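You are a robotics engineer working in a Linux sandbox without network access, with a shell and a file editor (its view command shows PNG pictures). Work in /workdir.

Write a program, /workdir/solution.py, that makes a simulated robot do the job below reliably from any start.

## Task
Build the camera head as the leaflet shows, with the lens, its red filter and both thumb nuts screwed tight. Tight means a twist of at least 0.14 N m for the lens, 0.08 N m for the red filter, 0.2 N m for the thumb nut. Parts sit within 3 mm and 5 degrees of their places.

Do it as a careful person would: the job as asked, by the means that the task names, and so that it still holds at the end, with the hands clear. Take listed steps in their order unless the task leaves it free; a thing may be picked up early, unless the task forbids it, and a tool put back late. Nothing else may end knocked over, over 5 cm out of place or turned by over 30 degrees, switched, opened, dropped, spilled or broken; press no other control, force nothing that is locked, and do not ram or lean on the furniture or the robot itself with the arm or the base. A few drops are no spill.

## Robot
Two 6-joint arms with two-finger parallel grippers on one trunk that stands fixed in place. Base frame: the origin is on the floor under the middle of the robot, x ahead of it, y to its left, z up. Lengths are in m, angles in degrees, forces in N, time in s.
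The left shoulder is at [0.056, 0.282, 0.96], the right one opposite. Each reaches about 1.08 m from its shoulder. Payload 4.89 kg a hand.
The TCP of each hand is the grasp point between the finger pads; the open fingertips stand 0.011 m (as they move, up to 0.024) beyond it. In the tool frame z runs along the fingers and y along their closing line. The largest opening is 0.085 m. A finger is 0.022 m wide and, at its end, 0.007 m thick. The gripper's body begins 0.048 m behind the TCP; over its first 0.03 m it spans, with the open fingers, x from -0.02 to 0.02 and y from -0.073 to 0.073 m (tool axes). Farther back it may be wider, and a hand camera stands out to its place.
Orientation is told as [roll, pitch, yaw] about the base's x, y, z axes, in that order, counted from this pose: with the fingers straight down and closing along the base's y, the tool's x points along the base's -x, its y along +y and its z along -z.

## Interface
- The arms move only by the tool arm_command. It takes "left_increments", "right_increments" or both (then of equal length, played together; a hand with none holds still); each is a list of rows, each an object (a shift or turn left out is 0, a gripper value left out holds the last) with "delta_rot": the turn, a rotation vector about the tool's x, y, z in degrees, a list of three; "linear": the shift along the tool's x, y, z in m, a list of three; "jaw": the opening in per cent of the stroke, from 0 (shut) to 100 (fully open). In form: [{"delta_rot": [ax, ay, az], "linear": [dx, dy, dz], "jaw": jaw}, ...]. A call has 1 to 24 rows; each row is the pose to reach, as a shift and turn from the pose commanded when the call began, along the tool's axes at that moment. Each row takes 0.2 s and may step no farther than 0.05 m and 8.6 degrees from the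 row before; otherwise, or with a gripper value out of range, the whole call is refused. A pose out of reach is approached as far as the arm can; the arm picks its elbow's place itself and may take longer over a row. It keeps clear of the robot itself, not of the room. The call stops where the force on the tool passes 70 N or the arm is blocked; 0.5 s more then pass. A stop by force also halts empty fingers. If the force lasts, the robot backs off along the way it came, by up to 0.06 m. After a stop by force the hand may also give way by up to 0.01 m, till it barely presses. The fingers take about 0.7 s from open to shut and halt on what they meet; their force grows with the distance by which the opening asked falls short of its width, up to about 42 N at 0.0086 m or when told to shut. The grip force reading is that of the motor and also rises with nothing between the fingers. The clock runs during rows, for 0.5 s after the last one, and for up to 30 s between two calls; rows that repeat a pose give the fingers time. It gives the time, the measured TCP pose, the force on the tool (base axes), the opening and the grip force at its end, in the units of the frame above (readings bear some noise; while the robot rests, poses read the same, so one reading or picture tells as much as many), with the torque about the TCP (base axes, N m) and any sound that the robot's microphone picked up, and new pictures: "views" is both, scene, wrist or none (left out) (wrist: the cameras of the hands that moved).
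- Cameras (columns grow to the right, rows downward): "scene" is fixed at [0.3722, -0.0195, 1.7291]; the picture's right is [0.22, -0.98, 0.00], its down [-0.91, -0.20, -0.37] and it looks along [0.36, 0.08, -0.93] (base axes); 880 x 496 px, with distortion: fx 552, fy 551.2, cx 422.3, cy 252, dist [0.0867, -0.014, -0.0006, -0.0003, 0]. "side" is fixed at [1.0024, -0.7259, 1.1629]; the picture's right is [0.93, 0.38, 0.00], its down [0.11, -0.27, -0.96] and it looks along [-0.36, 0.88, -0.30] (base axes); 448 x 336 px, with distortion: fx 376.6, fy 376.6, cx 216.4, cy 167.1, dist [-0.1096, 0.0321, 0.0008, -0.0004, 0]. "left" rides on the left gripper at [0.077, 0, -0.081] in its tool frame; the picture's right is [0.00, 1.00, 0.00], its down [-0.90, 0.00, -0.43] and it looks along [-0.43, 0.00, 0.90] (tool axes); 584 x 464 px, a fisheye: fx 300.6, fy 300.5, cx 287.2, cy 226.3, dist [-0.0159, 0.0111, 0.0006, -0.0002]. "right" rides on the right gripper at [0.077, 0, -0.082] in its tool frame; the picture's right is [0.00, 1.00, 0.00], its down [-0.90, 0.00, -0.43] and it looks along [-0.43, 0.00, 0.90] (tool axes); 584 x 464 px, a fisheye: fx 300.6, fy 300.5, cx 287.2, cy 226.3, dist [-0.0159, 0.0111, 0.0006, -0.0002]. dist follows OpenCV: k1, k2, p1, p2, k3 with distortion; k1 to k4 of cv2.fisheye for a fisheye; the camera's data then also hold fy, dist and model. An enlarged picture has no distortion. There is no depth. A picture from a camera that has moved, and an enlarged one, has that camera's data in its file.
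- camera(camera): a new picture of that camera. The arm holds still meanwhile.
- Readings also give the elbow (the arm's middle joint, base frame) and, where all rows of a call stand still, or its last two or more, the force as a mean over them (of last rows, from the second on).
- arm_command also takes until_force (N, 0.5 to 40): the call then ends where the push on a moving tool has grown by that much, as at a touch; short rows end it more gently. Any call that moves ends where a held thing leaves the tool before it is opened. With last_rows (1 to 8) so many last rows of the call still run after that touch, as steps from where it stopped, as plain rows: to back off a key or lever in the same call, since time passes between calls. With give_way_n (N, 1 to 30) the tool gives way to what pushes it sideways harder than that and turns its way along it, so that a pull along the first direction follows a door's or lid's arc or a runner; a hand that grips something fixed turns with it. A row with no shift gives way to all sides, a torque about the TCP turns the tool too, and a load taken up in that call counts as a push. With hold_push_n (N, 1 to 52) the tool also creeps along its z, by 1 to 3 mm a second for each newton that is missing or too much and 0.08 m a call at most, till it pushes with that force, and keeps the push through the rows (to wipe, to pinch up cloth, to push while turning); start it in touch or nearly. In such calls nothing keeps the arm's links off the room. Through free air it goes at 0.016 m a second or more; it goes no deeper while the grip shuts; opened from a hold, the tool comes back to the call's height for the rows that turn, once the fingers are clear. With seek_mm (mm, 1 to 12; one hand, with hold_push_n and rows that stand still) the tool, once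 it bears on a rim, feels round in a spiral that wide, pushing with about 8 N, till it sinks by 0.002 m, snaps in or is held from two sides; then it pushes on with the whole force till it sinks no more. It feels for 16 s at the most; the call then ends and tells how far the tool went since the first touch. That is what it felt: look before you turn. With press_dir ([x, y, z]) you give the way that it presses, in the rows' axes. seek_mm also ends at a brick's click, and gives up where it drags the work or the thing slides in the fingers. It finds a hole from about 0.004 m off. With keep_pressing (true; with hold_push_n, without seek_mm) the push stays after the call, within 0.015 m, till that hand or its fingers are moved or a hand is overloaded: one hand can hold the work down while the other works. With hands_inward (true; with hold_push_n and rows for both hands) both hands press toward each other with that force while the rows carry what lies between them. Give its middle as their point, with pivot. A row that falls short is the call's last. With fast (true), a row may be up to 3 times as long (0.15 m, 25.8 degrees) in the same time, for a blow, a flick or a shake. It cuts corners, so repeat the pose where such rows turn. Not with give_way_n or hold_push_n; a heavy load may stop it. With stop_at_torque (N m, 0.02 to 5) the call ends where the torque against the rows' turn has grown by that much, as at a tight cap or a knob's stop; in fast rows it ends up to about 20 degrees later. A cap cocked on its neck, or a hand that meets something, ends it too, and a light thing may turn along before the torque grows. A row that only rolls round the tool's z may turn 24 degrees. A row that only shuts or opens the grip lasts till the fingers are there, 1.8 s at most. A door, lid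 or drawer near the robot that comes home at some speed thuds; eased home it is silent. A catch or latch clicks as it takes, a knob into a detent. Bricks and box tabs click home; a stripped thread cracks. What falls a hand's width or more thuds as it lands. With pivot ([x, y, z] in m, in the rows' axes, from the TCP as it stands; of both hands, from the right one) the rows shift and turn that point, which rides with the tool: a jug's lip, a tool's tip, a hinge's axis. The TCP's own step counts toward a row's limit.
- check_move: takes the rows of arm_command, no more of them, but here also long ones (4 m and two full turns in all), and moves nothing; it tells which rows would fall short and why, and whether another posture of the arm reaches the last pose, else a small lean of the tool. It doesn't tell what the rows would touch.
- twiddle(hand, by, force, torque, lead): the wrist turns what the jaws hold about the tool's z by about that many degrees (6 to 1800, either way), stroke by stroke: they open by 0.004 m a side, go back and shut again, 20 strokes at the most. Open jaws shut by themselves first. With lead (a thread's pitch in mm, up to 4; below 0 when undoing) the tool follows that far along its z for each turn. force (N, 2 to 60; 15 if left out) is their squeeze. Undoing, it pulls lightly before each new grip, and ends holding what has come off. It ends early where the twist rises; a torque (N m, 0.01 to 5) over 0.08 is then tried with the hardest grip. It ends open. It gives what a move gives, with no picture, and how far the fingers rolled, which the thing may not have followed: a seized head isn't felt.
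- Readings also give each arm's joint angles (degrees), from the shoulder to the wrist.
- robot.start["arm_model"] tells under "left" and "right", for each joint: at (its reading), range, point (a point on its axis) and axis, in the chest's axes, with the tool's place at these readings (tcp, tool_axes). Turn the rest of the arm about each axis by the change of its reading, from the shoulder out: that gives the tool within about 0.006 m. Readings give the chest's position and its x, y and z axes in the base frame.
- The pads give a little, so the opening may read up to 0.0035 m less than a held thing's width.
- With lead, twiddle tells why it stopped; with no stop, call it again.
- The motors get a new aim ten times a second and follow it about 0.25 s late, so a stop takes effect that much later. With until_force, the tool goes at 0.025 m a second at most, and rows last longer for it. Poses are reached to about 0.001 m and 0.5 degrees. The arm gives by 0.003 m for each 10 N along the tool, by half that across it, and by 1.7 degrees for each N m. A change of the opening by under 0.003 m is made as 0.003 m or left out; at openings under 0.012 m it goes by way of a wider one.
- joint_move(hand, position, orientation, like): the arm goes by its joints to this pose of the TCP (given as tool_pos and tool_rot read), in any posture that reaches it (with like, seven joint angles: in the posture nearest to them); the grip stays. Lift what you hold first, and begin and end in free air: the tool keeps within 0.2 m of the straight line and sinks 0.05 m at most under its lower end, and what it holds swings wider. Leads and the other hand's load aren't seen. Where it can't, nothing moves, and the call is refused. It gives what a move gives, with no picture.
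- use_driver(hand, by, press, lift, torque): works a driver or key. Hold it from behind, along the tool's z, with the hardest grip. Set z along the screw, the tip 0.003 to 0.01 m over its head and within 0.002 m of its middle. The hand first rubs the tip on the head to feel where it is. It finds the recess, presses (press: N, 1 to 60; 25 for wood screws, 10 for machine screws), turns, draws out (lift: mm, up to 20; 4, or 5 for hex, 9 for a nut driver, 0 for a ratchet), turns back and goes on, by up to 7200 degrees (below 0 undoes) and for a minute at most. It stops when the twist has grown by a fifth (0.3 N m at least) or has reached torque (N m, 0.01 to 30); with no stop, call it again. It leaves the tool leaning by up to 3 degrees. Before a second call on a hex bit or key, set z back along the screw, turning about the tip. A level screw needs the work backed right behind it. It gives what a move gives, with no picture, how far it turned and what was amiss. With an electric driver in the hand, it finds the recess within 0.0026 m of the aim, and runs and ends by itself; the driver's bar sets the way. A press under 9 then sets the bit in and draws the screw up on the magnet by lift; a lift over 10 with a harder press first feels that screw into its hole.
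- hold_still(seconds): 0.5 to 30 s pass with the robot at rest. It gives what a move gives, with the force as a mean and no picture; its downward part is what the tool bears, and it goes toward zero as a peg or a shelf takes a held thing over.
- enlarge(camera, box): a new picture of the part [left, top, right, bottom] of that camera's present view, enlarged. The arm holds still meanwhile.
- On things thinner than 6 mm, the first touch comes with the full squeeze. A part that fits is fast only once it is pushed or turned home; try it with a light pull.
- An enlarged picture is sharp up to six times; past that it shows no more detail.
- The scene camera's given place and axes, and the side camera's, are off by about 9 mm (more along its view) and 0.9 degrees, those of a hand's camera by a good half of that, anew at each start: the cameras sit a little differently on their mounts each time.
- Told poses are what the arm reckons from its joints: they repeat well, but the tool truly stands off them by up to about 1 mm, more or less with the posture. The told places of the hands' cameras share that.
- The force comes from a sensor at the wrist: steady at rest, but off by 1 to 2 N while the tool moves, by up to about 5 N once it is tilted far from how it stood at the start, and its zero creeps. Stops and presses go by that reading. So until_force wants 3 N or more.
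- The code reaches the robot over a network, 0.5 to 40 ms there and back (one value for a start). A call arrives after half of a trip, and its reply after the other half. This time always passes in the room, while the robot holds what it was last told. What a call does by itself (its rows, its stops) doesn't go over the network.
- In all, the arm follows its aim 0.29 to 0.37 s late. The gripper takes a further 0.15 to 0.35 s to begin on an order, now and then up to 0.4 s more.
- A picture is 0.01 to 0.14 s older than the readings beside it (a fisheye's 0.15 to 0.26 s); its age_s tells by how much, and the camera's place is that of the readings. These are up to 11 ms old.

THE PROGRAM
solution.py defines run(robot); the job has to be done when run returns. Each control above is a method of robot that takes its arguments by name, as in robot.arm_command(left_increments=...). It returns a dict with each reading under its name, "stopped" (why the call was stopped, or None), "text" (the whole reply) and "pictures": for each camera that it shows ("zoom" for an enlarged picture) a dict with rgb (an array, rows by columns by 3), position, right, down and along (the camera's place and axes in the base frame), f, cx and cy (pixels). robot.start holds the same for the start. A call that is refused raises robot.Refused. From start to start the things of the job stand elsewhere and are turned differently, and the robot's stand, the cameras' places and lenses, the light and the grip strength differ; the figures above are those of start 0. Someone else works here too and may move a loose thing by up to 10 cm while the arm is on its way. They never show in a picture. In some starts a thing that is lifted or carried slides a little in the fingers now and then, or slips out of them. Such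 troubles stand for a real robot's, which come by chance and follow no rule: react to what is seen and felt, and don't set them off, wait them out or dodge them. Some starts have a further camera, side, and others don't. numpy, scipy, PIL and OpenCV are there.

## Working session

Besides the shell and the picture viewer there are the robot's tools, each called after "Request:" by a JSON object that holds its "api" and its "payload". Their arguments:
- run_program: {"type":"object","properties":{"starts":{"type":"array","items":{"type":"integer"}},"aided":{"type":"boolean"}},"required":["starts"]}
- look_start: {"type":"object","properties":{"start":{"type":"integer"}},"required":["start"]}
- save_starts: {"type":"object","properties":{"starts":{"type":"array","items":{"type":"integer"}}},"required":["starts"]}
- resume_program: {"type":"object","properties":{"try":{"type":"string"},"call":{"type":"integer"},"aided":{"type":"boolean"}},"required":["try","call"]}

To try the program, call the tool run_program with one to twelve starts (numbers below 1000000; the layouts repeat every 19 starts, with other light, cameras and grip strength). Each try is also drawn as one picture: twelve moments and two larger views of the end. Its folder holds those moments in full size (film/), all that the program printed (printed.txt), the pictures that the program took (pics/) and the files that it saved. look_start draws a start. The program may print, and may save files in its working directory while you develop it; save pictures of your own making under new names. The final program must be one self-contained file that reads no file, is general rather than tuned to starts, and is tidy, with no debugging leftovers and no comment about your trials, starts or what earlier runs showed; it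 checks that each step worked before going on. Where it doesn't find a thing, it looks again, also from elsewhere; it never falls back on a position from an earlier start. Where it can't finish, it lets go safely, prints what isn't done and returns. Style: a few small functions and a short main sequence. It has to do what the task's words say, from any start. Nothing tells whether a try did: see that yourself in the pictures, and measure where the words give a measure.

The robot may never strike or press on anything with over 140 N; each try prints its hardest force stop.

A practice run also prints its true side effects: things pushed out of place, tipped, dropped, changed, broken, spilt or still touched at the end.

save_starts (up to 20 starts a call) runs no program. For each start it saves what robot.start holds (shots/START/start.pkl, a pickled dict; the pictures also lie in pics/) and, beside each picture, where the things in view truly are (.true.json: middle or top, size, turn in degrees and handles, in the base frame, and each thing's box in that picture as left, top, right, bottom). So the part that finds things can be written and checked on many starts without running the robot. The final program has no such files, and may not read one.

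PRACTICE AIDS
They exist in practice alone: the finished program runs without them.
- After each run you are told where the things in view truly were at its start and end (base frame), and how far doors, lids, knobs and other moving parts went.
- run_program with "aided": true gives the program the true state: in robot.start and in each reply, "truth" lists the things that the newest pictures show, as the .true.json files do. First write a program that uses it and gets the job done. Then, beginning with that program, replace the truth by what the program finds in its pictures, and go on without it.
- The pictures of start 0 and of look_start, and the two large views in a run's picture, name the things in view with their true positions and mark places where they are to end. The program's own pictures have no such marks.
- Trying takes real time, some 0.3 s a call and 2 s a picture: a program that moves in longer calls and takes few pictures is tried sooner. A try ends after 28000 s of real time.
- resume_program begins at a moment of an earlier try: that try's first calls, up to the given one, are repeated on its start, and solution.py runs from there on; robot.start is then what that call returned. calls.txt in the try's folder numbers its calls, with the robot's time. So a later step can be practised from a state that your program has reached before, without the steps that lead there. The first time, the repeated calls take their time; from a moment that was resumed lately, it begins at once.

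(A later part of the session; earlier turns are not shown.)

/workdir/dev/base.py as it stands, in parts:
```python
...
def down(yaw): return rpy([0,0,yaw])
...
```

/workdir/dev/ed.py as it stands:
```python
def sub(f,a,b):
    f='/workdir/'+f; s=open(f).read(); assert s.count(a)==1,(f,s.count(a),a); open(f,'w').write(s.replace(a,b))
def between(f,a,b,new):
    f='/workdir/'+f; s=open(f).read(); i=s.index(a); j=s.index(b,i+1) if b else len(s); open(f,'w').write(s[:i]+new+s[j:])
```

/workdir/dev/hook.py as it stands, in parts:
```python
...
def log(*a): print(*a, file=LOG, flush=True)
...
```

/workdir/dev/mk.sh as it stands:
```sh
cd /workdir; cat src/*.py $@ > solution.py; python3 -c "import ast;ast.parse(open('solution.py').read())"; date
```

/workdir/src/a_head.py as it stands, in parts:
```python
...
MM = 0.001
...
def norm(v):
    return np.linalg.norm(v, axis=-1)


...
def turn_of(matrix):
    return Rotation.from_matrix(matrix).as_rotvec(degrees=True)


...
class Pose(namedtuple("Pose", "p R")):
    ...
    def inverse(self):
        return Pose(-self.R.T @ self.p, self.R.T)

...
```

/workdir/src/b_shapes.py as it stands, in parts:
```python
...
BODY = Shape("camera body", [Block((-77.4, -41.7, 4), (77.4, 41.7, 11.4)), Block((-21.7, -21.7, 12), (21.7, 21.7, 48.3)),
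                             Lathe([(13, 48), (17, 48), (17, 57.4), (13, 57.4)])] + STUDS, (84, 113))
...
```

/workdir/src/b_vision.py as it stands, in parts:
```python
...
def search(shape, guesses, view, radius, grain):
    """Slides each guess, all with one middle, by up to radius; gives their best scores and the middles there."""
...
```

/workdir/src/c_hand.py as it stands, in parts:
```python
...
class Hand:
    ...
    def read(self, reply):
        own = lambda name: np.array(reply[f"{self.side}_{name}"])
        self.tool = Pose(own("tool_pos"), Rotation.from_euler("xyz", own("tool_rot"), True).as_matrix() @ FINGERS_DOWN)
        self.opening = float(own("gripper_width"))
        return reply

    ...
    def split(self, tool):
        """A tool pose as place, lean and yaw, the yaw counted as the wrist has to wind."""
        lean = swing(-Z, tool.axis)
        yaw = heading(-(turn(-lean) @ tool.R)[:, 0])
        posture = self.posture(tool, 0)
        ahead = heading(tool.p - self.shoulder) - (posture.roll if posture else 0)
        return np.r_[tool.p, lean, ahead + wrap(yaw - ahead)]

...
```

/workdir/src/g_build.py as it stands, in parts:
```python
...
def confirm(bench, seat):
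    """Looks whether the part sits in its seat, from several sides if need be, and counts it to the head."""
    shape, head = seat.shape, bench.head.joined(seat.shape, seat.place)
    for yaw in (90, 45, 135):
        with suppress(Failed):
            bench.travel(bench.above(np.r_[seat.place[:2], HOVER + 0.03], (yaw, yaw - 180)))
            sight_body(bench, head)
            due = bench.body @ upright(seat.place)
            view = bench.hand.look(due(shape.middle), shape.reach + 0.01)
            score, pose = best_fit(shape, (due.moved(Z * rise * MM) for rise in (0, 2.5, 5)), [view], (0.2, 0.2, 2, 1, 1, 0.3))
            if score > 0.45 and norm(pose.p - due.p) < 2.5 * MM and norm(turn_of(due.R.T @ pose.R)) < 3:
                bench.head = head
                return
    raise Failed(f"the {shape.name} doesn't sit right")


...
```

```bash
cd /workdir; cat > dev/lg2.sh <<'EOF'
# very brief log: one line per part
for d in "$@"; do echo "=== $d"; python3 - $d <<'PY'
import re,sys
out=''
for l in open('/workdir/runs/'+sys.argv[1]+'/log.txt'):
    s=l.strip(); n=lambda t:[float(x) for x in re.findall(r'-?\d+\.?\d*(?:e-?\d+)?',t)]
    if s.startswith('agree board'): out+=' board '+s.split()[-1]
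    elif s.startswith('fit '): out+=' '+s[4:]
    elif s.startswith('measure'): out+=' M:%s%s;'%(s.split()[1][:4],'' if 'True' in s else ' NO')
    elif s.startswith('grip'): out+=' G%s/l%s/o%s'%(s.split()[1][0],s.split()[5],s.split()[3])
    elif s.startswith('best'): out+=' b'+re.search(r'\d\.\d\d',s).group()
    elif s.startswith('held'): v=n(s); out+=' h(%.1f %.1f %.1f|%.0f %.0f)'%tuple(v[:5])
    elif s.startswith('body moved') and n(s)[0]>1.2: out+=' BODY%.1f'%n(s)[0]
    elif s.startswith('inserted'): out+=' in(%.1f %.1f %.1f)'%tuple(n(s)[:3])
    elif s.startswith('confirmed'): out+=' ok%+.1f'%(best-n(s)[2])
    elif '!! Failed' in s: out+=' \n   !!'+s[9:150]+'\n  '
    elif s.startswith('== '):
        if 'installed' in s or 'surveyed' in s: print(out,'@',s.split()[-3],'t',t); out=''
    elif s.startswith('#') and ' view ' not in s:
        t=s.split()[1][1:]; stop=re.search(r' g\d+ (.*?)( \{|$)',s).group(1).strip()
        if 'twiddle' in s: out+=' T%s:%s%s'%(re.search(r"torque': ([\d.]{1,4})",s).group(1),re.search(r"rolled': (-?\d+)",s).group(1),'!' if 'torque asked' in s else stop and '['+stop+']')
        elif 'seek_mm' in s: out+=' SEEK'
        elif 'feel<insert' in s: out+=' f' if stop else ' f-'; g=re.search(r' g(\d+)',s).group(1); out+='g'+g
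        elif 'feel<set' in s: out+=' down' if stop else ' down(no touch)'
        elif stop: out+=' STOP[%s %s]'%(s.split()[2],stop[:80])
    if s.startswith('best'): best=n(s[s.index('['):])[2]
print(out)
PY
done
EOF
bash dev/lg2.sh 022_start79 022_start61
```

```text
=== 022_start79
=== 022_start61Traceback (most recent call last):
  File "<stdin>", line 18, in <module>
AttributeError: 'NoneType' object has no attribute 'group'
Traceback (most recent call last):
  File "<stdin>", line 18, in <module>
AttributeError: 'NoneType' object has no attribute 'group'
```

```bash
cd /workdir; sed -i "s/stop=re.search(r' g\\\\d+ (/stop=re.search(r' g-?\\\\d+ ?(/" dev/lg2.sh; bash dev/lg2.sh 022_start79 022_start61
```

```text
=== 022_start79
 board 0.86 0.61@0 0.41@4 M:ring; 0.87@0 0.41@179 M:thum; 0.84@0 0.43@180 M:thum; 0.69@34 0.46@146 M:red; 0.73@90 M:lens; @ 65 t 119.5
 0.72@90 M:lens; GF/l30/o49 b0.85 h(-30.5 -0.2 32.7|49 0) down 0.80@0 M:lens; GT/l0/o49 b0.77 h(0.2 0.1 49.7|0 -0) fg42 in(0.1 0.2 56.6) T0.1:1080 T0.1:307! T0.2:0! b0.85 ok-0.2 @ 136 t 368.8
 0.71@33 0.48@146 M:red; GF/l4/o50 b0.80 h(9.7 -0.1 26.0|-29 1) down 0.78@1 0.42@159 M:red; GT/l0/o50 b0.81 h(-0.3 -0.0 26.9|0 -1) fg43 in(-0.2 0.6 96.8) T0.1:1027! T0.14:0! b0.90 ok-0.3 @ 204 t 572.2
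 0.70@0 0.70@180 M:spac; GT/l0/o28 b0.78 h(-0.1 0.2 84.0|-0 -0) fg42 fg42 SEEK fg43 in(59.8 -0.2 11.2) b0.89 ok-2.0 @ 246 t 647.1
 0.76@0 0.76@180 M:spac; GT/l0/o28 b0.82 h(-0.3 -0.2 85.3|-0 0) fg43 fg42 in(-60.0 0.6 10.7) b0.83 ok-1.2 @ 279 t 704.5
 0.63@0 M:ring; GT/l0/o85 b0.68 h(-0.4 -0.1 16.8|0 0) fg43 in(-0.1 0.3 85.3) b0.66 ok-0.6 @ 314 t 772.2
 0.86@0 0.41@180 M:thum; GF/l10/o39 b0.83 h(1.3 -0.0 28.8|-10 -0) down 0.86@1 0.45@180 M:thum; GT/l0/o39 b0.84 h(-0.9 -0.0 28.3|0 0) fg43 in(59.9 0.5 109.4) T0.1:1090 T0.1:900 T0.1:130! T0.26:7! b0.94 ok+0.1 @ 383 t 1053.0
 0.74@2 M:thum; GT/l0/o39 b0.83 h(-0.3 -0.1 28.1|0 -0) fg42 in(-59.8 0.3 109.6) T0.1:1080 T0.1:900 T0.1:182! T0.26:7! b0.94 ok+0.1 @ 416 t 1282.0

=== 022_start61
 board 0.82 0.59@11 M:ring; 0.86@0 0.47@179 M:thum; 0.91@0 0.49@180 M:thum; 0.81@2 0.46@158 M:red; 0.73@90 M:lens; @ 64 t 115.1
 0.41@92 0.76@90 M:lens; GF/l40/o49 b0.89 h(26.9 0.0 36.9|-44 -0) down 0.72@0 M:lens; GT/l0/o49 b0.74 h(-0.5 0.0 49.4|-0 -0) fg43 in(-0.1 0.2 57.0) T0.1:1070 T0.1:307! T0.2:0! b0.85 ok+0.2 @ 128 t 343.7
 0.78@2 0.46@159 M:red; GT/l0/o50 b0.83 h(-0.3 -0.1 27.8|0 0) fg44 in(0.2 0.8 96.7) T0.1:1017! T0.14:0! BODY2.3 b0.90 ok-0.6 @ 164 t 485.2
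 0.73@0 0.52@178 M:spac; GT/l0/o28 b0.78 h(0.1 -0.3 84.7|-0 0) fg44 fg44 SEEK fg44 in(59.9 0.7 11.6) b0.89 ok-1.1 @ 207 t 558.5
 0.72@0 0.72@180 M:spac; GT/l0/o28 b0.80 h(0.1 0.3 89.5|0 -0) fg44 in(-59.7 0.5 11.3) b0.88 ok-1.6 @ 243 t 618.9
 0.59@11 0.59@11 M:ring; GF/l13/o85 b0.63 h(2.3 -0.1 19.1|-19 -0) down 0.59@0 0.59@0 M:ring; GT/l0/o85 b0.70 h(0.5 -0.2 18.5|0 0) fg39 in(0.1 0.1 85.4) b0.69 ok-0.4 @ 305 t 743.1
 0.81@0 0.43@180 M:thum; GT/l0/o39 b0.88 h(-0.3 -0.1 28.7|-1 -1) fg44 in(60.4 -0.1 109.7) T0.1:1070 T0.1:900 T0.1:182! T0.26:6! b0.94 ok+0.3 @ 343 t 974.2
 0.78@1 0.43@179 M:thum; GT/l0/o39 b0.82 h(-0.2 -0.1 30.9|0 0) fg44 in(-60.0 -0.1 109.7) T0.1:1060 T0.1:910 T0.1:182! T0.26:12! BODY1.7 b0.93 ok+0.3 @ 382 t 1212.3
```

```bash
cd /workdir; cat > /tmp/e1.py <<'EOF'
exec(open('/workdir/dev/ed.py').read())
sub('src/g_build.py','''            if score > 0.45 and norm(pose.p - due.p) < 2.5 * MM and norm(turn_of(due.R.T @ pose.R)) < 3:
''','''            off = due.inverse() @ pose
            if score > 0.45 and norm(off.p[:2]) < 2 * MM and -4 * MM < off.p[2] < 2.5 * MM and norm(turn_of(off.R)) < 3:
''')
EOF
python3 /tmp/e1.py; bash dev/mk.sh dev/hook.py
```

```text
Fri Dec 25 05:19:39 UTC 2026
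```

Request:
{"api": "run_program", "payload": {"starts": [63,66,71,65]}}

```text
start 63: the program ran to its end; ended at 1257 s after 407 calls; force stops 0; side effects: none; picture: runs/023_start63/film.png
truly, at the start (base frame, m): camera body middle [0.494, -0.381, 0.806], turned -89.0 degrees; ring light middle [0.55, -0.615, 0.759], turned 69.0 degrees; spacer middle [0.537, -0.21, 0.793], turned -89.0 degrees; spacer middle [0.536, -0.14, 0.793], turned -89.0 degrees; lens middle [0.336, -0.483, 0.768], turned -109.0 degrees; red filter middle [0.504, -0.06, 0.751], turned -39.0 degrees; thumb nut middle [0.333, -0.298, 0.757], turned 74.0 degrees; thumb nut middle [0.323, -0.683, 0.757], turned 126.0 degrees; camera kit board middle [0.449, -0.382, 0.754], turned -89.0 degrees; leaflet middle [0.821, -0.326, 0.873], turned -90.0 degrees
truly, at the end (base frame, m): camera body middle [0.499, -0.379, 0.806], turned -96.0 degrees; ring light middle [0.499, -0.379, 0.845], turned 84.0 degrees; spacer middle [0.493, -0.439, 0.805], turned -106.0 degrees; spacer middle [0.505, -0.32, 0.805], turned -112.0 degrees; lens middle [0.499, -0.379, 0.826], turned 117.0 degrees; red filter middle [0.499, -0.379, 0.851], turned -133.0 degrees; thumb nut middle [0.493, -0.439, 0.861], turned 55.0 degrees; thumb nut middle [0.505, -0.32, 0.861], turned 169.0 degrees; camera kit board middle [0.449, -0.382, 0.754], turned -89.0 degrees
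done lens 378.2
done red filter 527.1
done spacer 587.5
done spacer 640.5
install: it slipped out of the fingers
done ring light 744.2
done thumb nut 1020.1
done thumb nut 1245.9
The camera head is built.

start 66: the program ran to its end; ended at 1309 s after 404 calls; force stops 0; side effects: none; picture: runs/023_start66/film.png
truly, at the start (base frame, m): camera body middle [0.724, 0.052, 0.806], turned -47.0 degrees; ring light middle [0.913, -0.091, 0.759], turned 5.0 degrees; spacer middle [0.641, 0.207, 0.793], turned -47.0 degrees; spacer middle [0.594, 0.258, 0.793], turned -47.0 degrees; lens middle [0.552, 0.335, 0.764], turned 140.0 degrees; red filter middle [0.567, 0.084, 0.756], turned -47.0 degrees; thumb nut middle [0.515, -0.021, 0.757], turned 107.0 degrees; thumb nut middle [0.822, -0.279, 0.757], turned 36.0 degrees; leaflet middle [0.835, 0.29, 0.873], turned -45.0 degrees; camera kit board middle [0.691, 0.021, 0.754], turned -47.0 degrees
truly, at the end (base frame, m): camera body middle [0.722, 0.05, 0.806], turned -48.0 degrees; ring light middle [0.722, 0.05, 0.845], turned -48.0 degrees; spacer middle [0.762, 0.006, 0.805], turned -45.0 degrees; spacer middle [0.682, 0.094, 0.805], turned -45.0 degrees; lens middle [0.722, 0.05, 0.826], turned -54.0 degrees; red filter middle [0.722, 0.05, 0.851], turned -37.0 degrees; thumb nut middle [0.762, 0.006, 0.861], turned 97.0 degrees; thumb nut middle [0.682, 0.095, 0.861], turned 57.0 degrees
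install: row 1 steps farther than a row can; nothing moved
install: no clear way for the arm
install: row 1 steps farther than a row can; nothing moved
done lens 438.3
done red filter 588.8
done spacer 647.3
done spacer 706.3
done ring light 819.0
done thumb nut 1054.0
done thumb nut 1294.5
The camera head is built.

start 71: the program ran to its end; ended at 1278 s after 418 calls; force stops 0; side effects: none; picture: runs/023_start71/film.png
truly, at the start (base frame, m): camera body middle [0.772, 0.061, 0.806], turned -49.0 degrees; ring light middle [0.992, -0.007, 0.758], turned -151.0 degrees; spacer middle [0.694, 0.218, 0.793], turned -49.0 degrees; spacer middle [0.647, 0.271, 0.793], turned -49.0 degrees; lens middle [0.567, 0.18, 0.768], turned 161.0 degrees; red filter middle [0.529, 0.038, 0.756], turned 95.0 degrees; thumb nut middle [0.776, -0.121, 0.757], turned -179.0 degrees; thumb nut middle [0.692, -0.092, 0.757], turned 146.0 degrees; leaflet middle [0.927, 0.353, 0.873], turned -51.0 degrees; camera kit board middle [0.738, 0.031, 0.754], turned -49.0 degrees
truly, at the end (base frame, m): camera body middle [0.769, 0.055, 0.806], turned -51.0 degrees; ring light middle [0.769, 0.055, 0.845], turned -51.0 degrees; spacer middle [0.807, 0.008, 0.805], turned -50.0 degrees; spacer middle [0.731, 0.102, 0.805], turned -50.0 degrees; lens middle [0.769, 0.055, 0.826], turned -16.0 degrees; red filter middle [0.769, 0.055, 0.851], turned 105.0 degrees; thumb nut middle [0.731, 0.102, 0.861], turned -172.0 degrees; thumb nut middle [0.806, 0.008, 0.861], turned 145.0 degrees
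done lens 381.6
done red filter 524.9
done spacer 581.1
done spacer 673.6
done ring light 805.1
done thumb nut 1037.6
done thumb nut 1263.4
The camera head is built.

start 65: the program ran to its end; ended at 1251 s after 398 calls; force stops 0; side effects: none; picture: runs/023_start65/film.png
truly, at the start (base frame, m): camera body middle [0.659, -0.024, 0.806], turned -42.0 degrees; ring light middle [0.785, -0.205, 0.759], turned 143.0 degrees; spacer middle [0.563, 0.123, 0.793], turned -42.0 degrees; spacer middle [0.511, 0.17, 0.793], turned -42.0 degrees; lens middle [0.671, 0.238, 0.758], turned -164.0 degrees; red filter middle [0.366, 0.073, 0.756], turned -55.0 degrees; thumb nut middle [0.783, -0.337, 0.757], turned -79.0 degrees; thumb nut middle [0.524, -0.13, 0.757], turned 160.0 degrees; leaflet middle [0.901, 0.145, 0.873], turned -47.0 degrees; camera kit board middle [0.628, -0.058, 0.754], turned -42.0 degrees
truly, at the end (base frame, m): camera body middle [0.655, -0.027, 0.806], turned -44.0 degrees; ring light middle [0.656, -0.027, 0.845], turned 136.0 degrees; spacer middle [0.698, -0.069, 0.805], turned -35.0 degrees; spacer middle [0.612, 0.015, 0.805], turned -35.0 degrees; lens middle [0.655, -0.027, 0.826], turned 171.0 degrees; red filter middle [0.655, -0.027, 0.851], turned -50.0 degrees; thumb nut middle [0.612, 0.015, 0.861], turned -51.0 degrees; thumb nut middle [0.698, -0.068, 0.861], turned 165.0 degrees
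done lens 422.4
done red filter 568.7
done spacer 636.1
done spacer 689.5
install: the ring light has been moved
done ring light 783.6
done thumb nut 1006.3
done thumb nut 1238.2
The camera head is built.
```

```bash
cd /workdir; bash dev/lg2.sh 023_start63 023_start66 023_start71 023_start65
```

```text
=== 023_start63
 board 0.81 0.61@1 0.61@1 M:ring; 0.86@1 0.49@177 M:thum; 0.84@0 0.43@180 M:thum; 0.69@26 0.49@154 M:red; 0.70@90 M:lens; @ 67 t 134.4
 0.70@90 M:lens; GF/l50/o49 b0.80 h(22.7 -0.0 41.6|-37 0) down 0.77@0 M:lens; GT/l0/o49 b0.75 h(-0.3 0.2 49.7|0 -0) fg29 in(0.2 0.1 56.6) T0.1:1060 T0.1:306! T0.2:6! b0.83 ok-0.0 @ 136 t 378.2
 0.73@26 0.52@151 M:red; GT/l26/o50 b0.79 h(-0.3 -0.1 28.0|1 1) fg29 in(0.0 0.1 97.0) T0.1:1016! T0.14:1! BODY5.6 b0.91 ok-0.4 @ 172 t 527.1
 0.70@0 0.70@180 M:spac; GT/l0/o28 b0.81 h(-0.7 0.1 83.0|0 0) fg29 in(59.6 0.8 11.9) b0.87 ok-1.8 @ 210 t 587.5
 0.69@0 0.69@180 M:spac; GT/l0/o28 b0.75 h(-1.0 0.0 88.8|-0 -0) fg28 fg29 in(-60.0 1.3 10.6) b0.87 ok-2.2 @ 244 t 640.5
 0.59@1 0.59@1 M:ring; GT/l0/o85 STOP[travel<present<install row 5: the held thing left the tool; cp is now the measured one] 
   !! ('it slipped out of the fingers',) ['travel', 'present', 'install']
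   0.55@1 0.55@1 M:ring; GT/l0/o85 b0.61 h(0.3 -0.1 19.4|0 0) fg28 in(-0.2 0.5 85.4) b0.66 ok-0.4 @ 304 t 744.2
 0.87@1 0.47@177 M:thum; GF/l10/o39 b0.82 h(-2.4 0.0 28.5|10 -0) down 0.79@0 0.47@177 M:thum; GT/l0/o39 b0.88 h(-0.4 0.0 27.6|1 -0) fg28 in(60.3 0.0 109.3) T0.1:1070 T0.1:900 T0.1:182! T0.26:10! b0.91 ok+0.4 @ 370 t 1020.1
 0.71@1 0.43@177 M:thum; GT/l0/o39 b0.84 h(-0.2 0.1 28.0|1 -0) fg29 in(-59.8 0.1 109.5) T0.1:1050 T0.1:900 T0.1:203! T0.26:6! b0.91 ok+0.2 @ 403 t 1245.9

=== 023_start66
 board 0.80 0.64@0 M:ring; 0.88@0 0.43@180 M:thum; 0.80@1 0.43@179 M:thum; 0.79@2 0.50@179 M:red; 0.68@108 M:lens; @ 64 t 123.8
 0.63@108 M:lens; GF/l59/o49 
   !! ('no clear way for the arm',) ['route', 'travel', 'views']
   0.64@108 M:lens; GF/l59/o49 0.40@103 0.66@108 M:lens; GF/l39/o49 b0.85 h(-33.3 0.0 25.9|54 -0) down 0.74@0 M:lens; GT/l0/o49 b0.75 h(-0.1 -0.0 50.0|-0 0) fg40 in(0.1 -0.0 56.9) T0.1:1070 T0.1:303! T0.2:0! BODY1.4 b0.85 ok+0.1 @ 160 t 438.3
 0.76@2 0.48@178 M:red; GT/l0/o50 b0.83 h(-0.6 0.1 27.3|0 -1) fg41 in(-0.5 0.3 96.7) T0.1:890 T0.1:127! T0.14:0! BODY1.9 b0.91 ok-0.6 @ 195 t 588.8
 0.66@0 0.66@180 M:spac; GT/l0/o28 b0.79 h(-0.2 -0.1 84.1|0 0) fg41 in(60.2 0.4 11.4) b0.90 ok-1.7 @ 230 t 647.3
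 0.72@0 0.72@180 M:spac; GT/l0/o28 b0.84 h(0.2 0.4 83.2|-0 -1) fg40 in(-59.7 0.3 11.3) b0.89 ok-1.8 @ 266 t 706.3
 0.56@1 0.57@1 M:ring; GF/l10/o85 b0.64 h(1.2 -0.0 19.1|-9 -0) down 0.58@0 0.58@0 M:ring; GT/l0/o85 b0.67 h(0.4 -0.1 17.1|0 -0) fg40 in(-0.2 -0.3 85.5) b0.69 ok-0.4 @ 325 t 819.0
 0.82@0 M:thum; GT/l0/o39 b0.83 h(-0.9 0.0 28.9|1 -0) fg41 in(60.7 -0.2 109.5) T0.1:1070 T0.1:900 T0.1:181! T0.26:5! b0.95 ok+0.0 @ 361 t 1054.0
 0.90@0 0.45@180 M:thum; GT/l0/o39 b0.87 h(0.9 0.0 28.6|-0 0) fg41 in(-60.2 -0.0 109.7) T0.1:1060 T0.1:900 T0.1:200! T0.26:5! b0.95 ok+0.1 @ 397 t 1294.5

=== 023_start71
 board 0.75 0.57@14 0.57@14 M:ring; 0.75@1 0.45@179 M:thum; 0.74@2 0.45@180 M:thum; 0.79@1 0.43@159 M:red; 0.65@90 0.40@95 M:lens; @ 65 t 128.2
 0.68@90 M:lens; GF/l30/o49 b0.87 h(-31.1 -0.0 32.3|49 -0) down 0.77@0 M:lens; GT/l0/o49 b0.79 h(0.6 0.1 49.8|-0 -0) fg33 in(-0.2 -0.2 56.8) T0.1:1070 T0.1:306! T0.2:0! b0.85 ok-0.3 @ 138 t 381.6
 0.84@1 0.58@179 M:red; GT/l0/o50 b0.84 h(-0.6 0.1 27.3|1 -0) fg32 in(0.1 0.3 96.9) T0.1:1016! T0.14:1! BODY4.5 b0.90 ok-0.6 @ 176 t 524.9
 0.73@0 0.73@180 M:spac; GT/l0/o28 b0.87 h(-0.9 0.3 83.9|0 -0) fg33 in(60.3 0.2 11.2) b0.89 ok-1.4 @ 212 t 581.1
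 0.78@0 0.78@180 M:spac; GF/l10/o28 b0.87 h(12.6 -0.0 83.2|-10 -0) down 0.76@0 0.76@180 M:spac; GT/l0/o28 b0.89 h(0.0 0.2 83.6|-0 -0) fg32 in(-59.8 -0.0 11.3) b0.90 ok-1.5 @ 269 t 673.6
 0.59@14 M:ring; GF/l37/o85 b0.54 h(-14.4 -0.1 12.7|44 0) down 0.55@1 M:ring; GT/l0/o85 b0.71 h(-0.2 -0.1 15.7|0 -0) fg33 in(0.3 0.2 85.4) b0.68 ok-0.4 @ 335 t 805.1
 0.85@0 0.48@179 M:thum; GT/l0/o39 b0.88 h(-0.2 0.1 28.0|0 -0) fg33 in(59.6 0.1 109.7) T0.1:1070 T0.1:900 T0.1:182! T0.26:6! BODY1.6 b0.95 ok+0.2 @ 377 t 1037.6
 0.88@1 0.47@179 M:thum; GT/l0/o39 b0.88 h(-0.3 0.1 27.6|0 -0) fg33 in(-60.0 0.0 109.3) T0.1:1060 T0.1:900 T0.1:182! T0.26:6! b0.94 ok-0.0 @ 413 t 1263.4

=== 023_start65
 board 0.88 0.57@1 0.55@0 M:ring; 0.92@0 0.49@180 M:thum; 0.82@1 0.51@180 M:thum; 0.83@1 0.60@176 M:red; 0.48@94 0.69@90 M:lens; @ 64 t 125.1
 0.69@90 0.46@95 M:lens; GF/l14/o42 b0.80 h(35.0 -0.2 24.1|-56 0) down 0.74@90 0.41@88 M:lens; GF/l50/o49 b0.85 h(23.3 -0.0 43.0|-35 0) down 0.78@0 M:lens; GT/l0/o49 b0.83 h(-0.2 0.1 49.8|0 -0) fg38 in(-0.5 -0.4 56.8) T0.1:1080 T0.1:305! T0.2:0! BODY3.8 b0.87 ok-0.2 @ 158 t 422.4
 0.82@1 0.58@176 M:red; GT/l0/o50 b0.84 h(-0.3 -0.0 28.1|-0 0) fg39 in(-0.2 0.7 96.8) T0.1:1025! T0.14:0! b0.91 ok-0.4 @ 196 t 568.7
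 0.74@0 0.63@180 M:spac; GT/l0/o28 b0.83 h(0.3 -0.2 83.4|-0 0) fg39 fg39 SEEK fg39 in(60.0 -1.9 11.1) b0.86 ok+0.1 @ 236 t 636.1
 0.78@0 0.78@180 M:spac; GT/l0/o28 b0.84 h(-0.4 -0.2 83.7|0 0) fg39 in(-59.9 0.3 10.9) b0.85 ok+0.2 @ 270 t 689.5
 0.58@1 0.58@1 M:ring; GT/l0/o85 
   !! ('the ring light has been moved',) ['pick', 'fetch', 'install']
   M:ring NO; 0.61@0 0.60@1 M:ring; GT/l0/o85 b0.69 h(0.5 -0.0 19.0|0 0) fg38 in(0.4 0.4 85.6) b0.69 ok-0.1 @ 320 t 783.6
 0.89@1 0.53@176 M:thum; GT/l0/o39 b0.86 h(-0.0 0.1 28.1|1 0) fg39 in(60.0 0.0 109.6) T0.1:1080 T0.1:900 T0.1:129! T0.26:6! b0.94 ok+0.0 @ 357 t 1006.3
 0.84@1 0.48@179 M:thum; GT/l0/o39 b0.84 h(0.6 0.0 29.7|1 -0) fg38 in(-60.2 -0.3 112.3) T0.1:1070 T0.1:900 T0.1:181! T0.26:6! b0.94 ok-0.0 @ 394 t 1238.2
```

```bash
cd /workdir && ls && ls src dev && wc -l src/*.py && ls runs | tail -20
```

```text
dev
pics
runs
shots
solution.py
src
start0
dev:
base.py
cal.pkl
cal0.py
cal1.py
dims.py
ed.py
exp1.py
exp10.py
exp11.py
exp2.py
exp3.py
exp4.py
exp5.py
exp6.py
exp7.py
exp8.py
exp9.py
exp_common.py
exp_common2.py
hook.py
lg.sh
lg2.sh
m0.png
m1.png
m2.png
mk.sh
mont.py
off.py
t1.py
t10.py
t11.py
t12.py
t13.py
t14.py
t2.py
t3.py
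t4.py
t5.py
t6.py
t7.py
t8.py
t9.py
truth.pkl
v.png
v2.png
vis0.py

src:
a_head.py
b_shapes.py
b_vision.py
c_hand.py
d_bench.py
e_find.py
f_handle.py
g_build.py
h_main.py
   97 src/a_head.py
  126 src/b_shapes.py
  157 src/b_vision.py
  150 src/c_hand.py
  107 src/d_bench.py
  212 src/e_find.py
  177 src/f_handle.py
   85 src/g_build.py
   54 src/h_main.py
 1165 total
017_start0
017_start1
017_start12
017_start2
017_start3
017_start4
017_start5
017_start7
018_start7
019_start7
020_start0
020_start12
021_start58
021_start60
022_start61
022_start79
023_start63
023_start65
023_start66
023_start71
```

```bash
cd /workdir && cat src/a_head.py src/b_shapes.py src/b_vision.py
```

```text
"""Builds the camera head: lens, red filter, two spacers, ring light, two thumb nuts."""
from collections import namedtuple
from contextlib import suppress
from copy import copy
from functools import cache
from itertools import product

import cv2
import numpy as np
from scipy.optimize import least_squares
from scipy.spatial.transform import Rotation

MM = 0.001
X, Y, Z = np.eye(3)
FINGERS_DOWN = np.diag([-1.0, 1.0, -1.0])


class Failed(Exception):
    """A step did not work."""


# ---------------------------------------------------------------- geometry

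def unit(v):
    return v / (np.linalg.norm(v, axis=-1, keepdims=True) + 1e-12)


def norm(v):
    return np.linalg.norm(v, axis=-1)


def cross(a, b):
    return np.array([a[1] * b[2] - a[2] * b[1], a[2] * b[0] - a[0] * b[2], a[0] * b[1] - a[1] * b[0]])


def turn(vector):
    """Rotation matrix of a rotation vector in degrees."""
    return cv2.Rodrigues(np.radians(np.asarray(vector, float)))[0]


def turn_of(matrix):
    return Rotation.from_matrix(matrix).as_rotvec(degrees=True)


def angle(a, b):
    return np.degrees(np.arctan2(norm(cross(a, b)), a @ b))


def swing(a, b):
    """The shortest rotation vector that takes direction a to b."""
    axis = cross(a, b)
    return unit(axis if norm(axis) > 1e-9 else cross(a, [0.6, 0.8, 0.1])) * angle(a, b)


def heading(v):
    return np.degrees(np.arctan2(v[1], v[0]))


def level(degrees):
    return turn(Z * degrees) @ X


def wrap(degrees):
    return (degrees + 180) % 360 - 180


class Pose(namedtuple("Pose", "p R")):
    """A rigid placing: origin p and axes R."""

    def __matmul__(self, other):
        return Pose(self.p + self.R @ other.p, self.R @ other.R)

    def __call__(self, points):
        return np.asarray(points) @ self.R.T + self.p

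    def inverse(self):
        return Pose(-self.R.T @ self.p, self.R.T)

    def moved(self, shift):
        return Pose(self.p + shift, self.R)

    def nudged(self, step):
        """Shifted (mm) and turned (degrees) along its own axes."""
        return self @ Pose(step[:3] * MM, turn(step[3:]))

    @property
    def axis(self):
        return self.R[:, 2]


def upright(place, yaw=0.0):
    return Pose(np.asarray(place, float), turn(Z * yaw))


def fingers_down(yaw):
    return turn(Z * yaw) @ FINGERS_DOWN


# ---------------------------------------------------------------- shapes

class Lathe:
    """A solid of revolution; its profile lists (radius, height) in mm."""
    CELL = 0.1 * MM

    def __init__(self, profile, x=0, y=0):
        self.profile, self.origin = np.array(profile) * MM, np.array([x, y, 0]) * MM
        self.radius, (self.foot, self.top) = self.profile[:, 0].max(), np.sort(self.profile[:, 1])[[0, -1]]
        cells = np.round((self.profile - [0, self.foot]) / self.CELL + [0, 2]).astype(np.int32)
        section = cv2.fillPoly(np.zeros(cells.max(0)[::-1] + 3, np.uint8), [cells], 1)
        self.section = cv2.erode(section, np.ones((3, 3), np.uint8)) > 0

    def contains(self, points):
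        x, y, z = np.moveaxis(points - self.origin, -1, 0)
        row = np.clip((z - self.foot) / self.CELL + 2.5, 0, self.section.shape[0] - 1)
        column = np.minimum(np.hypot(x, y) / self.CELL + 0.5, self.section.shape[1] - 1)
        return self.section[row.astype(int), column.astype(int)]

    def distance(self, points):
        x, y, z = np.moveaxis(points - self.origin, -1, 0)
        return outside(np.stack([np.hypot(x, y) - self.radius, np.maximum(self.foot - z, z - self.top)], -1))

    def edges(self, eye, gap):
        """Points and directions of its circles and of its flanks as seen from eye."""
        for radius, z in self.profile[self.profile[:, 0] > 0]:
            a = np.linspace(0, 2 * np.pi, int(2 * np.pi * radius / gap) + 12, endpoint=False)
            yield self.origin + np.c_[radius * np.cos(a), radius * np.sin(a), z + 0 * a], np.c_[-np.sin(a), np.cos(a), 0 * a]
        eye = eye - self.origin
        for (radius, low), (upper_radius, high) in zip(self.profile, self.profile[1:]):
            if radius == upper_radius and high - low > gap and 0 < radius < norm(eye[:2]):
                for side in (1, -1):
                    rim = self.origin + radius * level(heading(eye) + side * np.degrees(np.arccos(radius / norm(eye[:2]))))
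                    yield line(rim + Z * low, rim + Z * high, gap)


class Block:
    """A box between two corners, given in mm."""

    def __init__(self, low, high):
        self.origin, self.half = np.add(high, low) * MM / 2, np.subtract(high, low) * MM / 2

    def contains(self, points):
        return (abs(points - self.origin) < self.half - 0.1 * MM).all(-1)

    def distance(self, points):
        return outside(abs(points - self.origin) - self.half)

    def edges(self, eye, gap):
        for along, signs in product(range(3), product((1, -1), repeat=2)):
            yield line(*(self.origin + self.half * np.insert(signs, along, end) for end in (-1, 1)), gap)


def outside(excess):
    return norm(np.maximum(excess, 0)) + np.minimum(excess.max(-1), 0)


def line(start, end, gap):
    count = int(norm(end - start) / gap) + 1
    return start + np.outer((np.arange(count) + 0.5) / count, end - start), np.tile(unit(end - start), (count, 1))


class Shape:
    def __init__(self, name, solids, size, grip=0):
        """size is its width and height, grip the length below its top that the pads may take (mm)."""
        self.name, self.solids = name, solids
        self.width, self.height, self.grip = size[0] * MM, size[1] * MM, grip * MM
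        self.middle = Z * self.height / 2
        self.freedoms = [X, Y] if len(solids) == 1 else [X, Y, Z]
        self.hull = np.vstack([points for solid in solids for points, _ in solid.edges(Z, self.width / 20)])
        self.reach = norm(self.hull - self.middle).max()

    def about(self, middle, R):
        """Its pose with that middle and those axes."""
        return Pose(middle - R @ self.middle, R)

    def joined(self, other, place):
        """This shape with the other one set on it at place."""
        added = [copy(solid) for solid in other.solids]
        for solid in added:
            solid.origin = solid.origin + place
        return Shape(self.name, self.solids + added, (self.width / MM, self.height / MM))

    def distance(self, points):
        return np.min([solid.distance(points) for solid in self.solids], 0)

    def outline(self, eye, gap):
        """The points and directions of the edges that show from eye."""
        points, directions = map(np.vstack, zip(*(edge for solid in self.solids for edge in solid.edges(eye, gap))))
        rays = points[:, None] + unit(eye - points)[:, None] * np.geomspace(0.3 * MM, 2 * self.reach, 28)[:, None]
        hidden = np.any([solid.contains(rays).any(1) for solid in self.solids], 0)
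        return points[~hidden], directions[~hidden]


BOARD_TOP, BOARD_THICKNESS = 0.75, 10 * MM
STUD_OFFSET, STUD_TOP, PLATE_TOP, MOUNT_TOP = 60 * MM, 113 * MM, 12 * MM, 57.7 * MM
STUDS = [Lathe([(0, 12), (3, 12), (3, 111.5), (2, 113), (0, 113)], x) for x in (60, -60)]
BOARD = Shape("board", [Block((-310, -160, -10), (310, 160, 0))], (320, 0))
PEGS = Shape("pegs", [Lathe([(0, 0), (3, 0), (3, 18), (0, 18)], x, 90) for x in (-170, -240)], (6, 18))
SURROUNDINGS = Shape("table and walls", [Block((-2000, -2000, -200), (2000, 2000, -10)), Block((-2000, 450, 0), (2000, 900, 2000)),
                                         Block((-2000, -100, 0), (-720, 450, 2000)), Block((650, -2000, 0), (2000, 450, 300))], (4000, 0))
LEAFLET = Shape("leaflet", [Block((-210, 0, 0), (210, 0.5, 303))], (303, 303))
EASEL = Shape("leaflet and stand", [Block((-212, -2, 0), (212, 170, 308))], (303, 303))
BODY = Shape("camera body", [Block((-77.4, -41.7, 4), (77.4, 41.7, 11.4)), Block((-21.7, -21.7, 12), (21.7, 21.7, 48.3)),
                             Lathe([(13, 48), (17, 48), (17, 57.4), (13, 57.4)])] + STUDS, (84, 113))
STUD_TIP = Shape("stud tip", [Lathe([(0, -9), (3, -9), (3, -1.5), (2, 0), (0, 0)])], (6, 0))
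MOUNT_RIM = Shape("mount rim", [Lathe([(17, -0.3), (13.05, -0.3)])], (34, 0))
MARKS = [(STUD_TIP, np.array([STUD_OFFSET, 0, STUD_TOP])), (STUD_TIP, np.array([-STUD_OFFSET, 0, STUD_TOP])), (MOUNT_RIM, Z * MOUNT_TOP)]
LENS = Shape("lens", [Lathe([(0, 0), (11.5, 0), (12.5, 0.9), (12.5, 4.5), (16, 4.5), (17.5, 6), (17.5, 44.1), (17.1, 44.5),
                             (15.2, 44.5), (15.2, 40.5), (0, 40.5)])], (35, 44.5), 18)
FILTER = Shape("red filter", [Lathe([(0, 0), (15, 0), (15, 3.5), (18, 3.5), (18, 11.5), (17.5, 12), (14.4, 12),
                                     (14.4, 10.6), (0, 10.6)])], (36, 12), 7.5)
SPACER = Shape("spacer", [Lathe([(3.5, 0), (7, 0), (7, 85.7), (3.5, 85.7)])], (14, 86), 26)
RING = Shape("ring light", [Lathe([(21.9, 0), (38.8, 0), (38.8, 17.2), (37.5, 17.7), (21.9, 17.7)]),
                            Block((38, -10.8, 12), (72, 10.8, 18)), Block((-72, -10.8, 12), (-38, 10.8, 18)),
                            Lathe([(3.6, 18)], 60), Lathe([(3.6, 18)], -60)], (78, 18), 15)
NUT = Shape("thumb nut", [Lathe([(3.3, 0), (7.5, 0), (7.5, 4), (12.5, 4.3), (12.5, 14.5), (12, 15), (3.9, 15),
                                 (3.3, 14.4)])], (25, 15), 11)


# Where a part's foot ends on the body and at what height it first meets its seat (m); pitch (mm) and least twist (N m) of its thread.
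Seat = namedtuple("Seat", "shape place entry pitch twist", defaults=(0, 0))
SEATS = [Seat(LENS, Z * 53.9 * MM, MOUNT_TOP, 0.8, 0.14), Seat(FILTER, Z * 94.8 * MM, 98.3 * MM, 0.75, 0.08),
         *(Seat(SPACER, stud.origin + Z * PLATE_TOP, STUD_TOP) for stud in STUDS), Seat(RING, Z * 86 * MM, 101 * MM),
         *(Seat(NUT, stud.origin + Z * 104 * MM, STUD_TOP, 1.0, 0.2) for stud in STUDS)]

# ---------------------------------------------------------------- seeing

def camera_pose(picture):
    axes = np.c_[picture["right"], picture["down"], picture["along"]]
    return Pose(np.array(picture["position"]), Rotation.from_matrix(axes).as_matrix())


class View:
    """An undistorted picture. Its camera sits at mount on carrier, the tool or the room."""

    def __init__(self, image, f, centre, carrier, mount=upright((0, 0, 0))):
        self.image, self.f, self.centre, self.carrier, self.mount = image, f, centre, carrier, mount

    @classmethod
    def of(cls, picture, *placing):
        image = np.sqrt(picture["rgb"].astype(np.float32) / 255)
        return cls(image, picture["f"], np.array([picture["cx"], picture["cy"]]), *placing)

    @property
    def camera(self):
        return self.carrier @ self.mount

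    def pixels(self, points):
        seen = self.camera.inverse()(points)
        return seen[..., :2] / seen[..., 2:] * self.f + self.centre

    def levelled(self, middle, grain, half=0):
        """The view as if it looked straight down: grain metres a pixel, half pixels to each side of middle."""
        offset = (self.camera.p - middle) / grain
        flat = View(None, offset[2], half + offset[:2] * [1, -1], Pose(self.camera.p, np.diag([1.0, -1, -1])))
        if half:
            corners = middle + grain * half * np.array([(1, 1, 0), (1, -1, 0), (-1, 1, 0), (-1, -1, 0)])
            warp = cv2.getPerspectiveTransform(*(np.float32(view.pixels(corners)) for view in (self, flat)))
            smooth = cv2.GaussianBlur(self.image, (0, 0), max(0.3, 0.4 * grain * self.scale(middle)))
            flat.image = cv2.warpPerspective(smooth, warp, (2 * half + 1,) * 2, borderValue=(np.nan,) * 3)
        return flat

    def scale(self, point):
        """Pixels per metre at point."""
        return self.f / self.camera.inverse()(point)[2]

    def shows(self, pixels):
        return ((pixels > 3) & (pixels < np.array(self.image.shape[1::-1]) - 4)).all(-1)

    def outline(self, shape, pose, gap):
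        """Edge points of the shape with their pixels and their normals in the picture."""
        points, directions = shape.outline(pose.inverse()(self.camera.p), gap)
        pixels = self.pixels(pose(points))
        along = unit(self.pixels(pose(points + directions * 0.1 * MM)) - pixels)
        return points, pixels, along[:, ::-1] * [1, -1]

    def nearest_edges(self, pixels, normals, reach):
        """Offset along each normal to the likeliest edge within reach (pixels), and its weight."""
        blur = max(0.9, reach / 7)
        offsets = np.arange(-reach - 2 * blur, reach + 2 * blur, blur / 2)
        image = cv2.GaussianBlur(self.image, (0, 0), blur)
        grids = [(pixels[:, None] + offsets[:, None] * normals[:, None] + side * blur * normals[:, None, ::-1] * [1, -1])
                 .astype(np.float32) for side in (-2, 0, 2)]
        profile = np.mean([cv2.remap(image, grid, None, cv2.INTER_CUBIC, borderMode=cv2.BORDER_REPLICATE) for grid in grids], 0)
        slope, offsets = norm(profile[:, 2:] - profile[:, :-2]), offsets[2:-2]
        before, at, after = slope[:, :-2], slope[:, 1:-1], slope[:, 2:]
        merit = ((at > before) & (at >= after)) * at / (at + 0.04) * np.exp(-1.4 * (offsets / reach) ** 2)
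        best = np.arange(len(pixels)), merit.argmax(1)
        finer = np.clip((before - after)[best] / ((before - 2 * at + after)[best] - 1e-9) / 2, -1, 1)
        weight = (merit[best] > 0) * at[best] ** 2 / (at[best] ** 2 + 0.015 ** 2)
        return offsets[best[1]] + finer * blur / 2, weight


def edge_terms(view, shape, pose, reach):
    """How far the edges in view lie off (mm), their weights, and how a change of pose moves them."""
    points, pixels, normals = view.outline(shape, pose, shape.width / 30)
    offsets, weights = view.nearest_edges(pixels, normals, max(2.5, reach * MM * view.scale(pose(shape.middle))))
    seen = view.camera.inverse()(pose(points))
    pull = np.c_[normals, -(normals * seen[:, :2]).sum(1) / seen[:, 2]] @ view.camera.R.T @ pose.R
    slopes = np.c_[pull, np.cross(points - shape.middle, pull) * np.radians(1) / MM]
    shown = view.shows(pixels)
    return (offsets * seen[:, 2] / view.f / MM)[shown], weights[shown], slopes[shown]


def fit(shape, pose, views, leeway, reaches=(2, 2, 1.2, 0.8, 0.5, 0.35, 0.35)):
    """Draws the shape onto the edges in the views; leeway is the doubt in each of its six freedoms (mm, degrees)."""
    stiffness, total = 1 / (np.array(leeway) + 1e-4) ** 2, np.zeros(6)
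    for reach in reaches:
        offsets, weights, slopes = map(np.concatenate, zip(*(edge_terms(view, shape, pose, reach) for view in views)))
        step = np.zeros(6)
        for spread in reach * np.array([0.7, 0.5, 0.35, 0.25, 0.25]):
            weighted = slopes.T * weights / (spread ** 2 + (offsets - slopes @ step) ** 2) / 10
            step = np.linalg.solve(weighted @ slopes + np.diag(stiffness), weighted @ offsets - stiffness * total)
        total += step
        pose = shape.about(*Pose(pose(shape.middle), pose.R).nudged(step))
    return pose


def agreement(shape, pose, views, within=0.35):
    """The share of the shape's edges that the views show within so many mm."""
    offsets, weights, _ = map(np.concatenate, zip(*(edge_terms(view, shape, pose, 2 * within) for view in views)))
    return weights @ np.exp(-(offsets / within) ** 2) / max(len(weights), 20)


def best_fit(shape, guesses, views, leeway):
    """Fits all guesses, then the best one turned about its axis too, where that shows; gives agreement and pose."""
    def best(starts):
        return max((fit(shape, start, views, leeway) for start in starts), key=lambda pose: agreement(shape, pose, views))

    pose = best(guesses)
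    pose = best(pose @ upright((0, 0, 0), yaw) for yaw in (range(-24, 25, 4) if shape is RING else [0]))
    return agreement(shape, pose, views), pose


def edge_field(image):
    """Edge directions as doubled angles, so that dark on light and light on dark count alike."""
    image = cv2.GaussianBlur(image, (0, 0), 0.7)
    gx, gy = cv2.Sobel(image, -1, 1, 0) / 8, cv2.Sobel(image, -1, 0, 1) / 8
    field = np.dstack([(gx * gx - gy * gy).sum(2), 2 * (gx * gy).sum(2)])
    return np.nan_to_num(cv2.GaussianBlur(field / (norm(field)[..., None] + 0.02 ** 2), (0, 0), 0.7))


def search(shape, guesses, view, radius, grain):
    """Slides each guess, all with one middle, by up to radius; gives their best scores and the middles there."""
    middle = guesses[0](shape.middle)
    outlines = [view.levelled(middle, grain).outline(shape, guess, 2 * grain)[1:] for guess in guesses]
    slack, half = int(radius / grain) + 1, int(max(abs(pixels).max() for pixels, _ in outlines)) + 2
    field = edge_field(view.levelled(middle, grain, slack + half).image)
    scores, middles = [], []
    for pixels, normals in outlines:
        columns, rows = np.round(pixels + half).astype(int).T
        template = np.zeros((2 * half + 1, 2 * half + 1, 2), np.float32)
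        doubled = np.c_[normals[:, 0] ** 2 - normals[:, 1] ** 2, 2 * normals.prod(1)]
        template[rows, columns] = doubled / (1.1 + doubled @ doubled.mean(0))[:, None]  # rare directions weigh more
        _, score, _, at = cv2.minMaxLoc(cv2.matchTemplate(field, template, cv2.TM_CCORR))
        scores.append(score / norm(template).sum())
        middles.append(middle + grain * np.array([at[0] - slack, slack - at[1], 0]))
    return np.array(scores), np.array(middles)


def meeting(views, points):
    """The point nearest to the cameras' rays through the points."""
    rays = unit(points - [view.camera.p for view in views])
    across = np.eye(3) - rays[:, :, None] * rays[:, None] + 1e-3 * np.outer(Z, Z)
    return np.linalg.solve(across.sum(0), (across @ points[..., None]).sum(0)[:, 0])


def recognise(shape, middle, turns, views, radius, grain, freedoms=()):
    """The best of the turns for a shape near middle, refined about its own axes in freedoms: score and pose."""
    coarseness = 8
    for _ in range(12):
        guesses = [shape.about(middle, R) for R in turns]
        scores, middles = map(np.array, zip(*(search(shape, guesses, view, radius, grain) for view in views)))
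        best = scores.sum(0).argmax()
        middle, R, radius = meeting(views, middles[:, best]), turns[best], min(radius, 6 * grain)
        coarseness /= 2 if best == 0 else 1
        if coarseness < 1:
            break
        step = np.degrees(coarseness * grain / shape.reach)
        turns = [R] + [R @ turn(axis * step * sign) for axis in freedoms for sign in (1, -1)]
    return scores[:, best].mean(), shape.about(middle, R)
```

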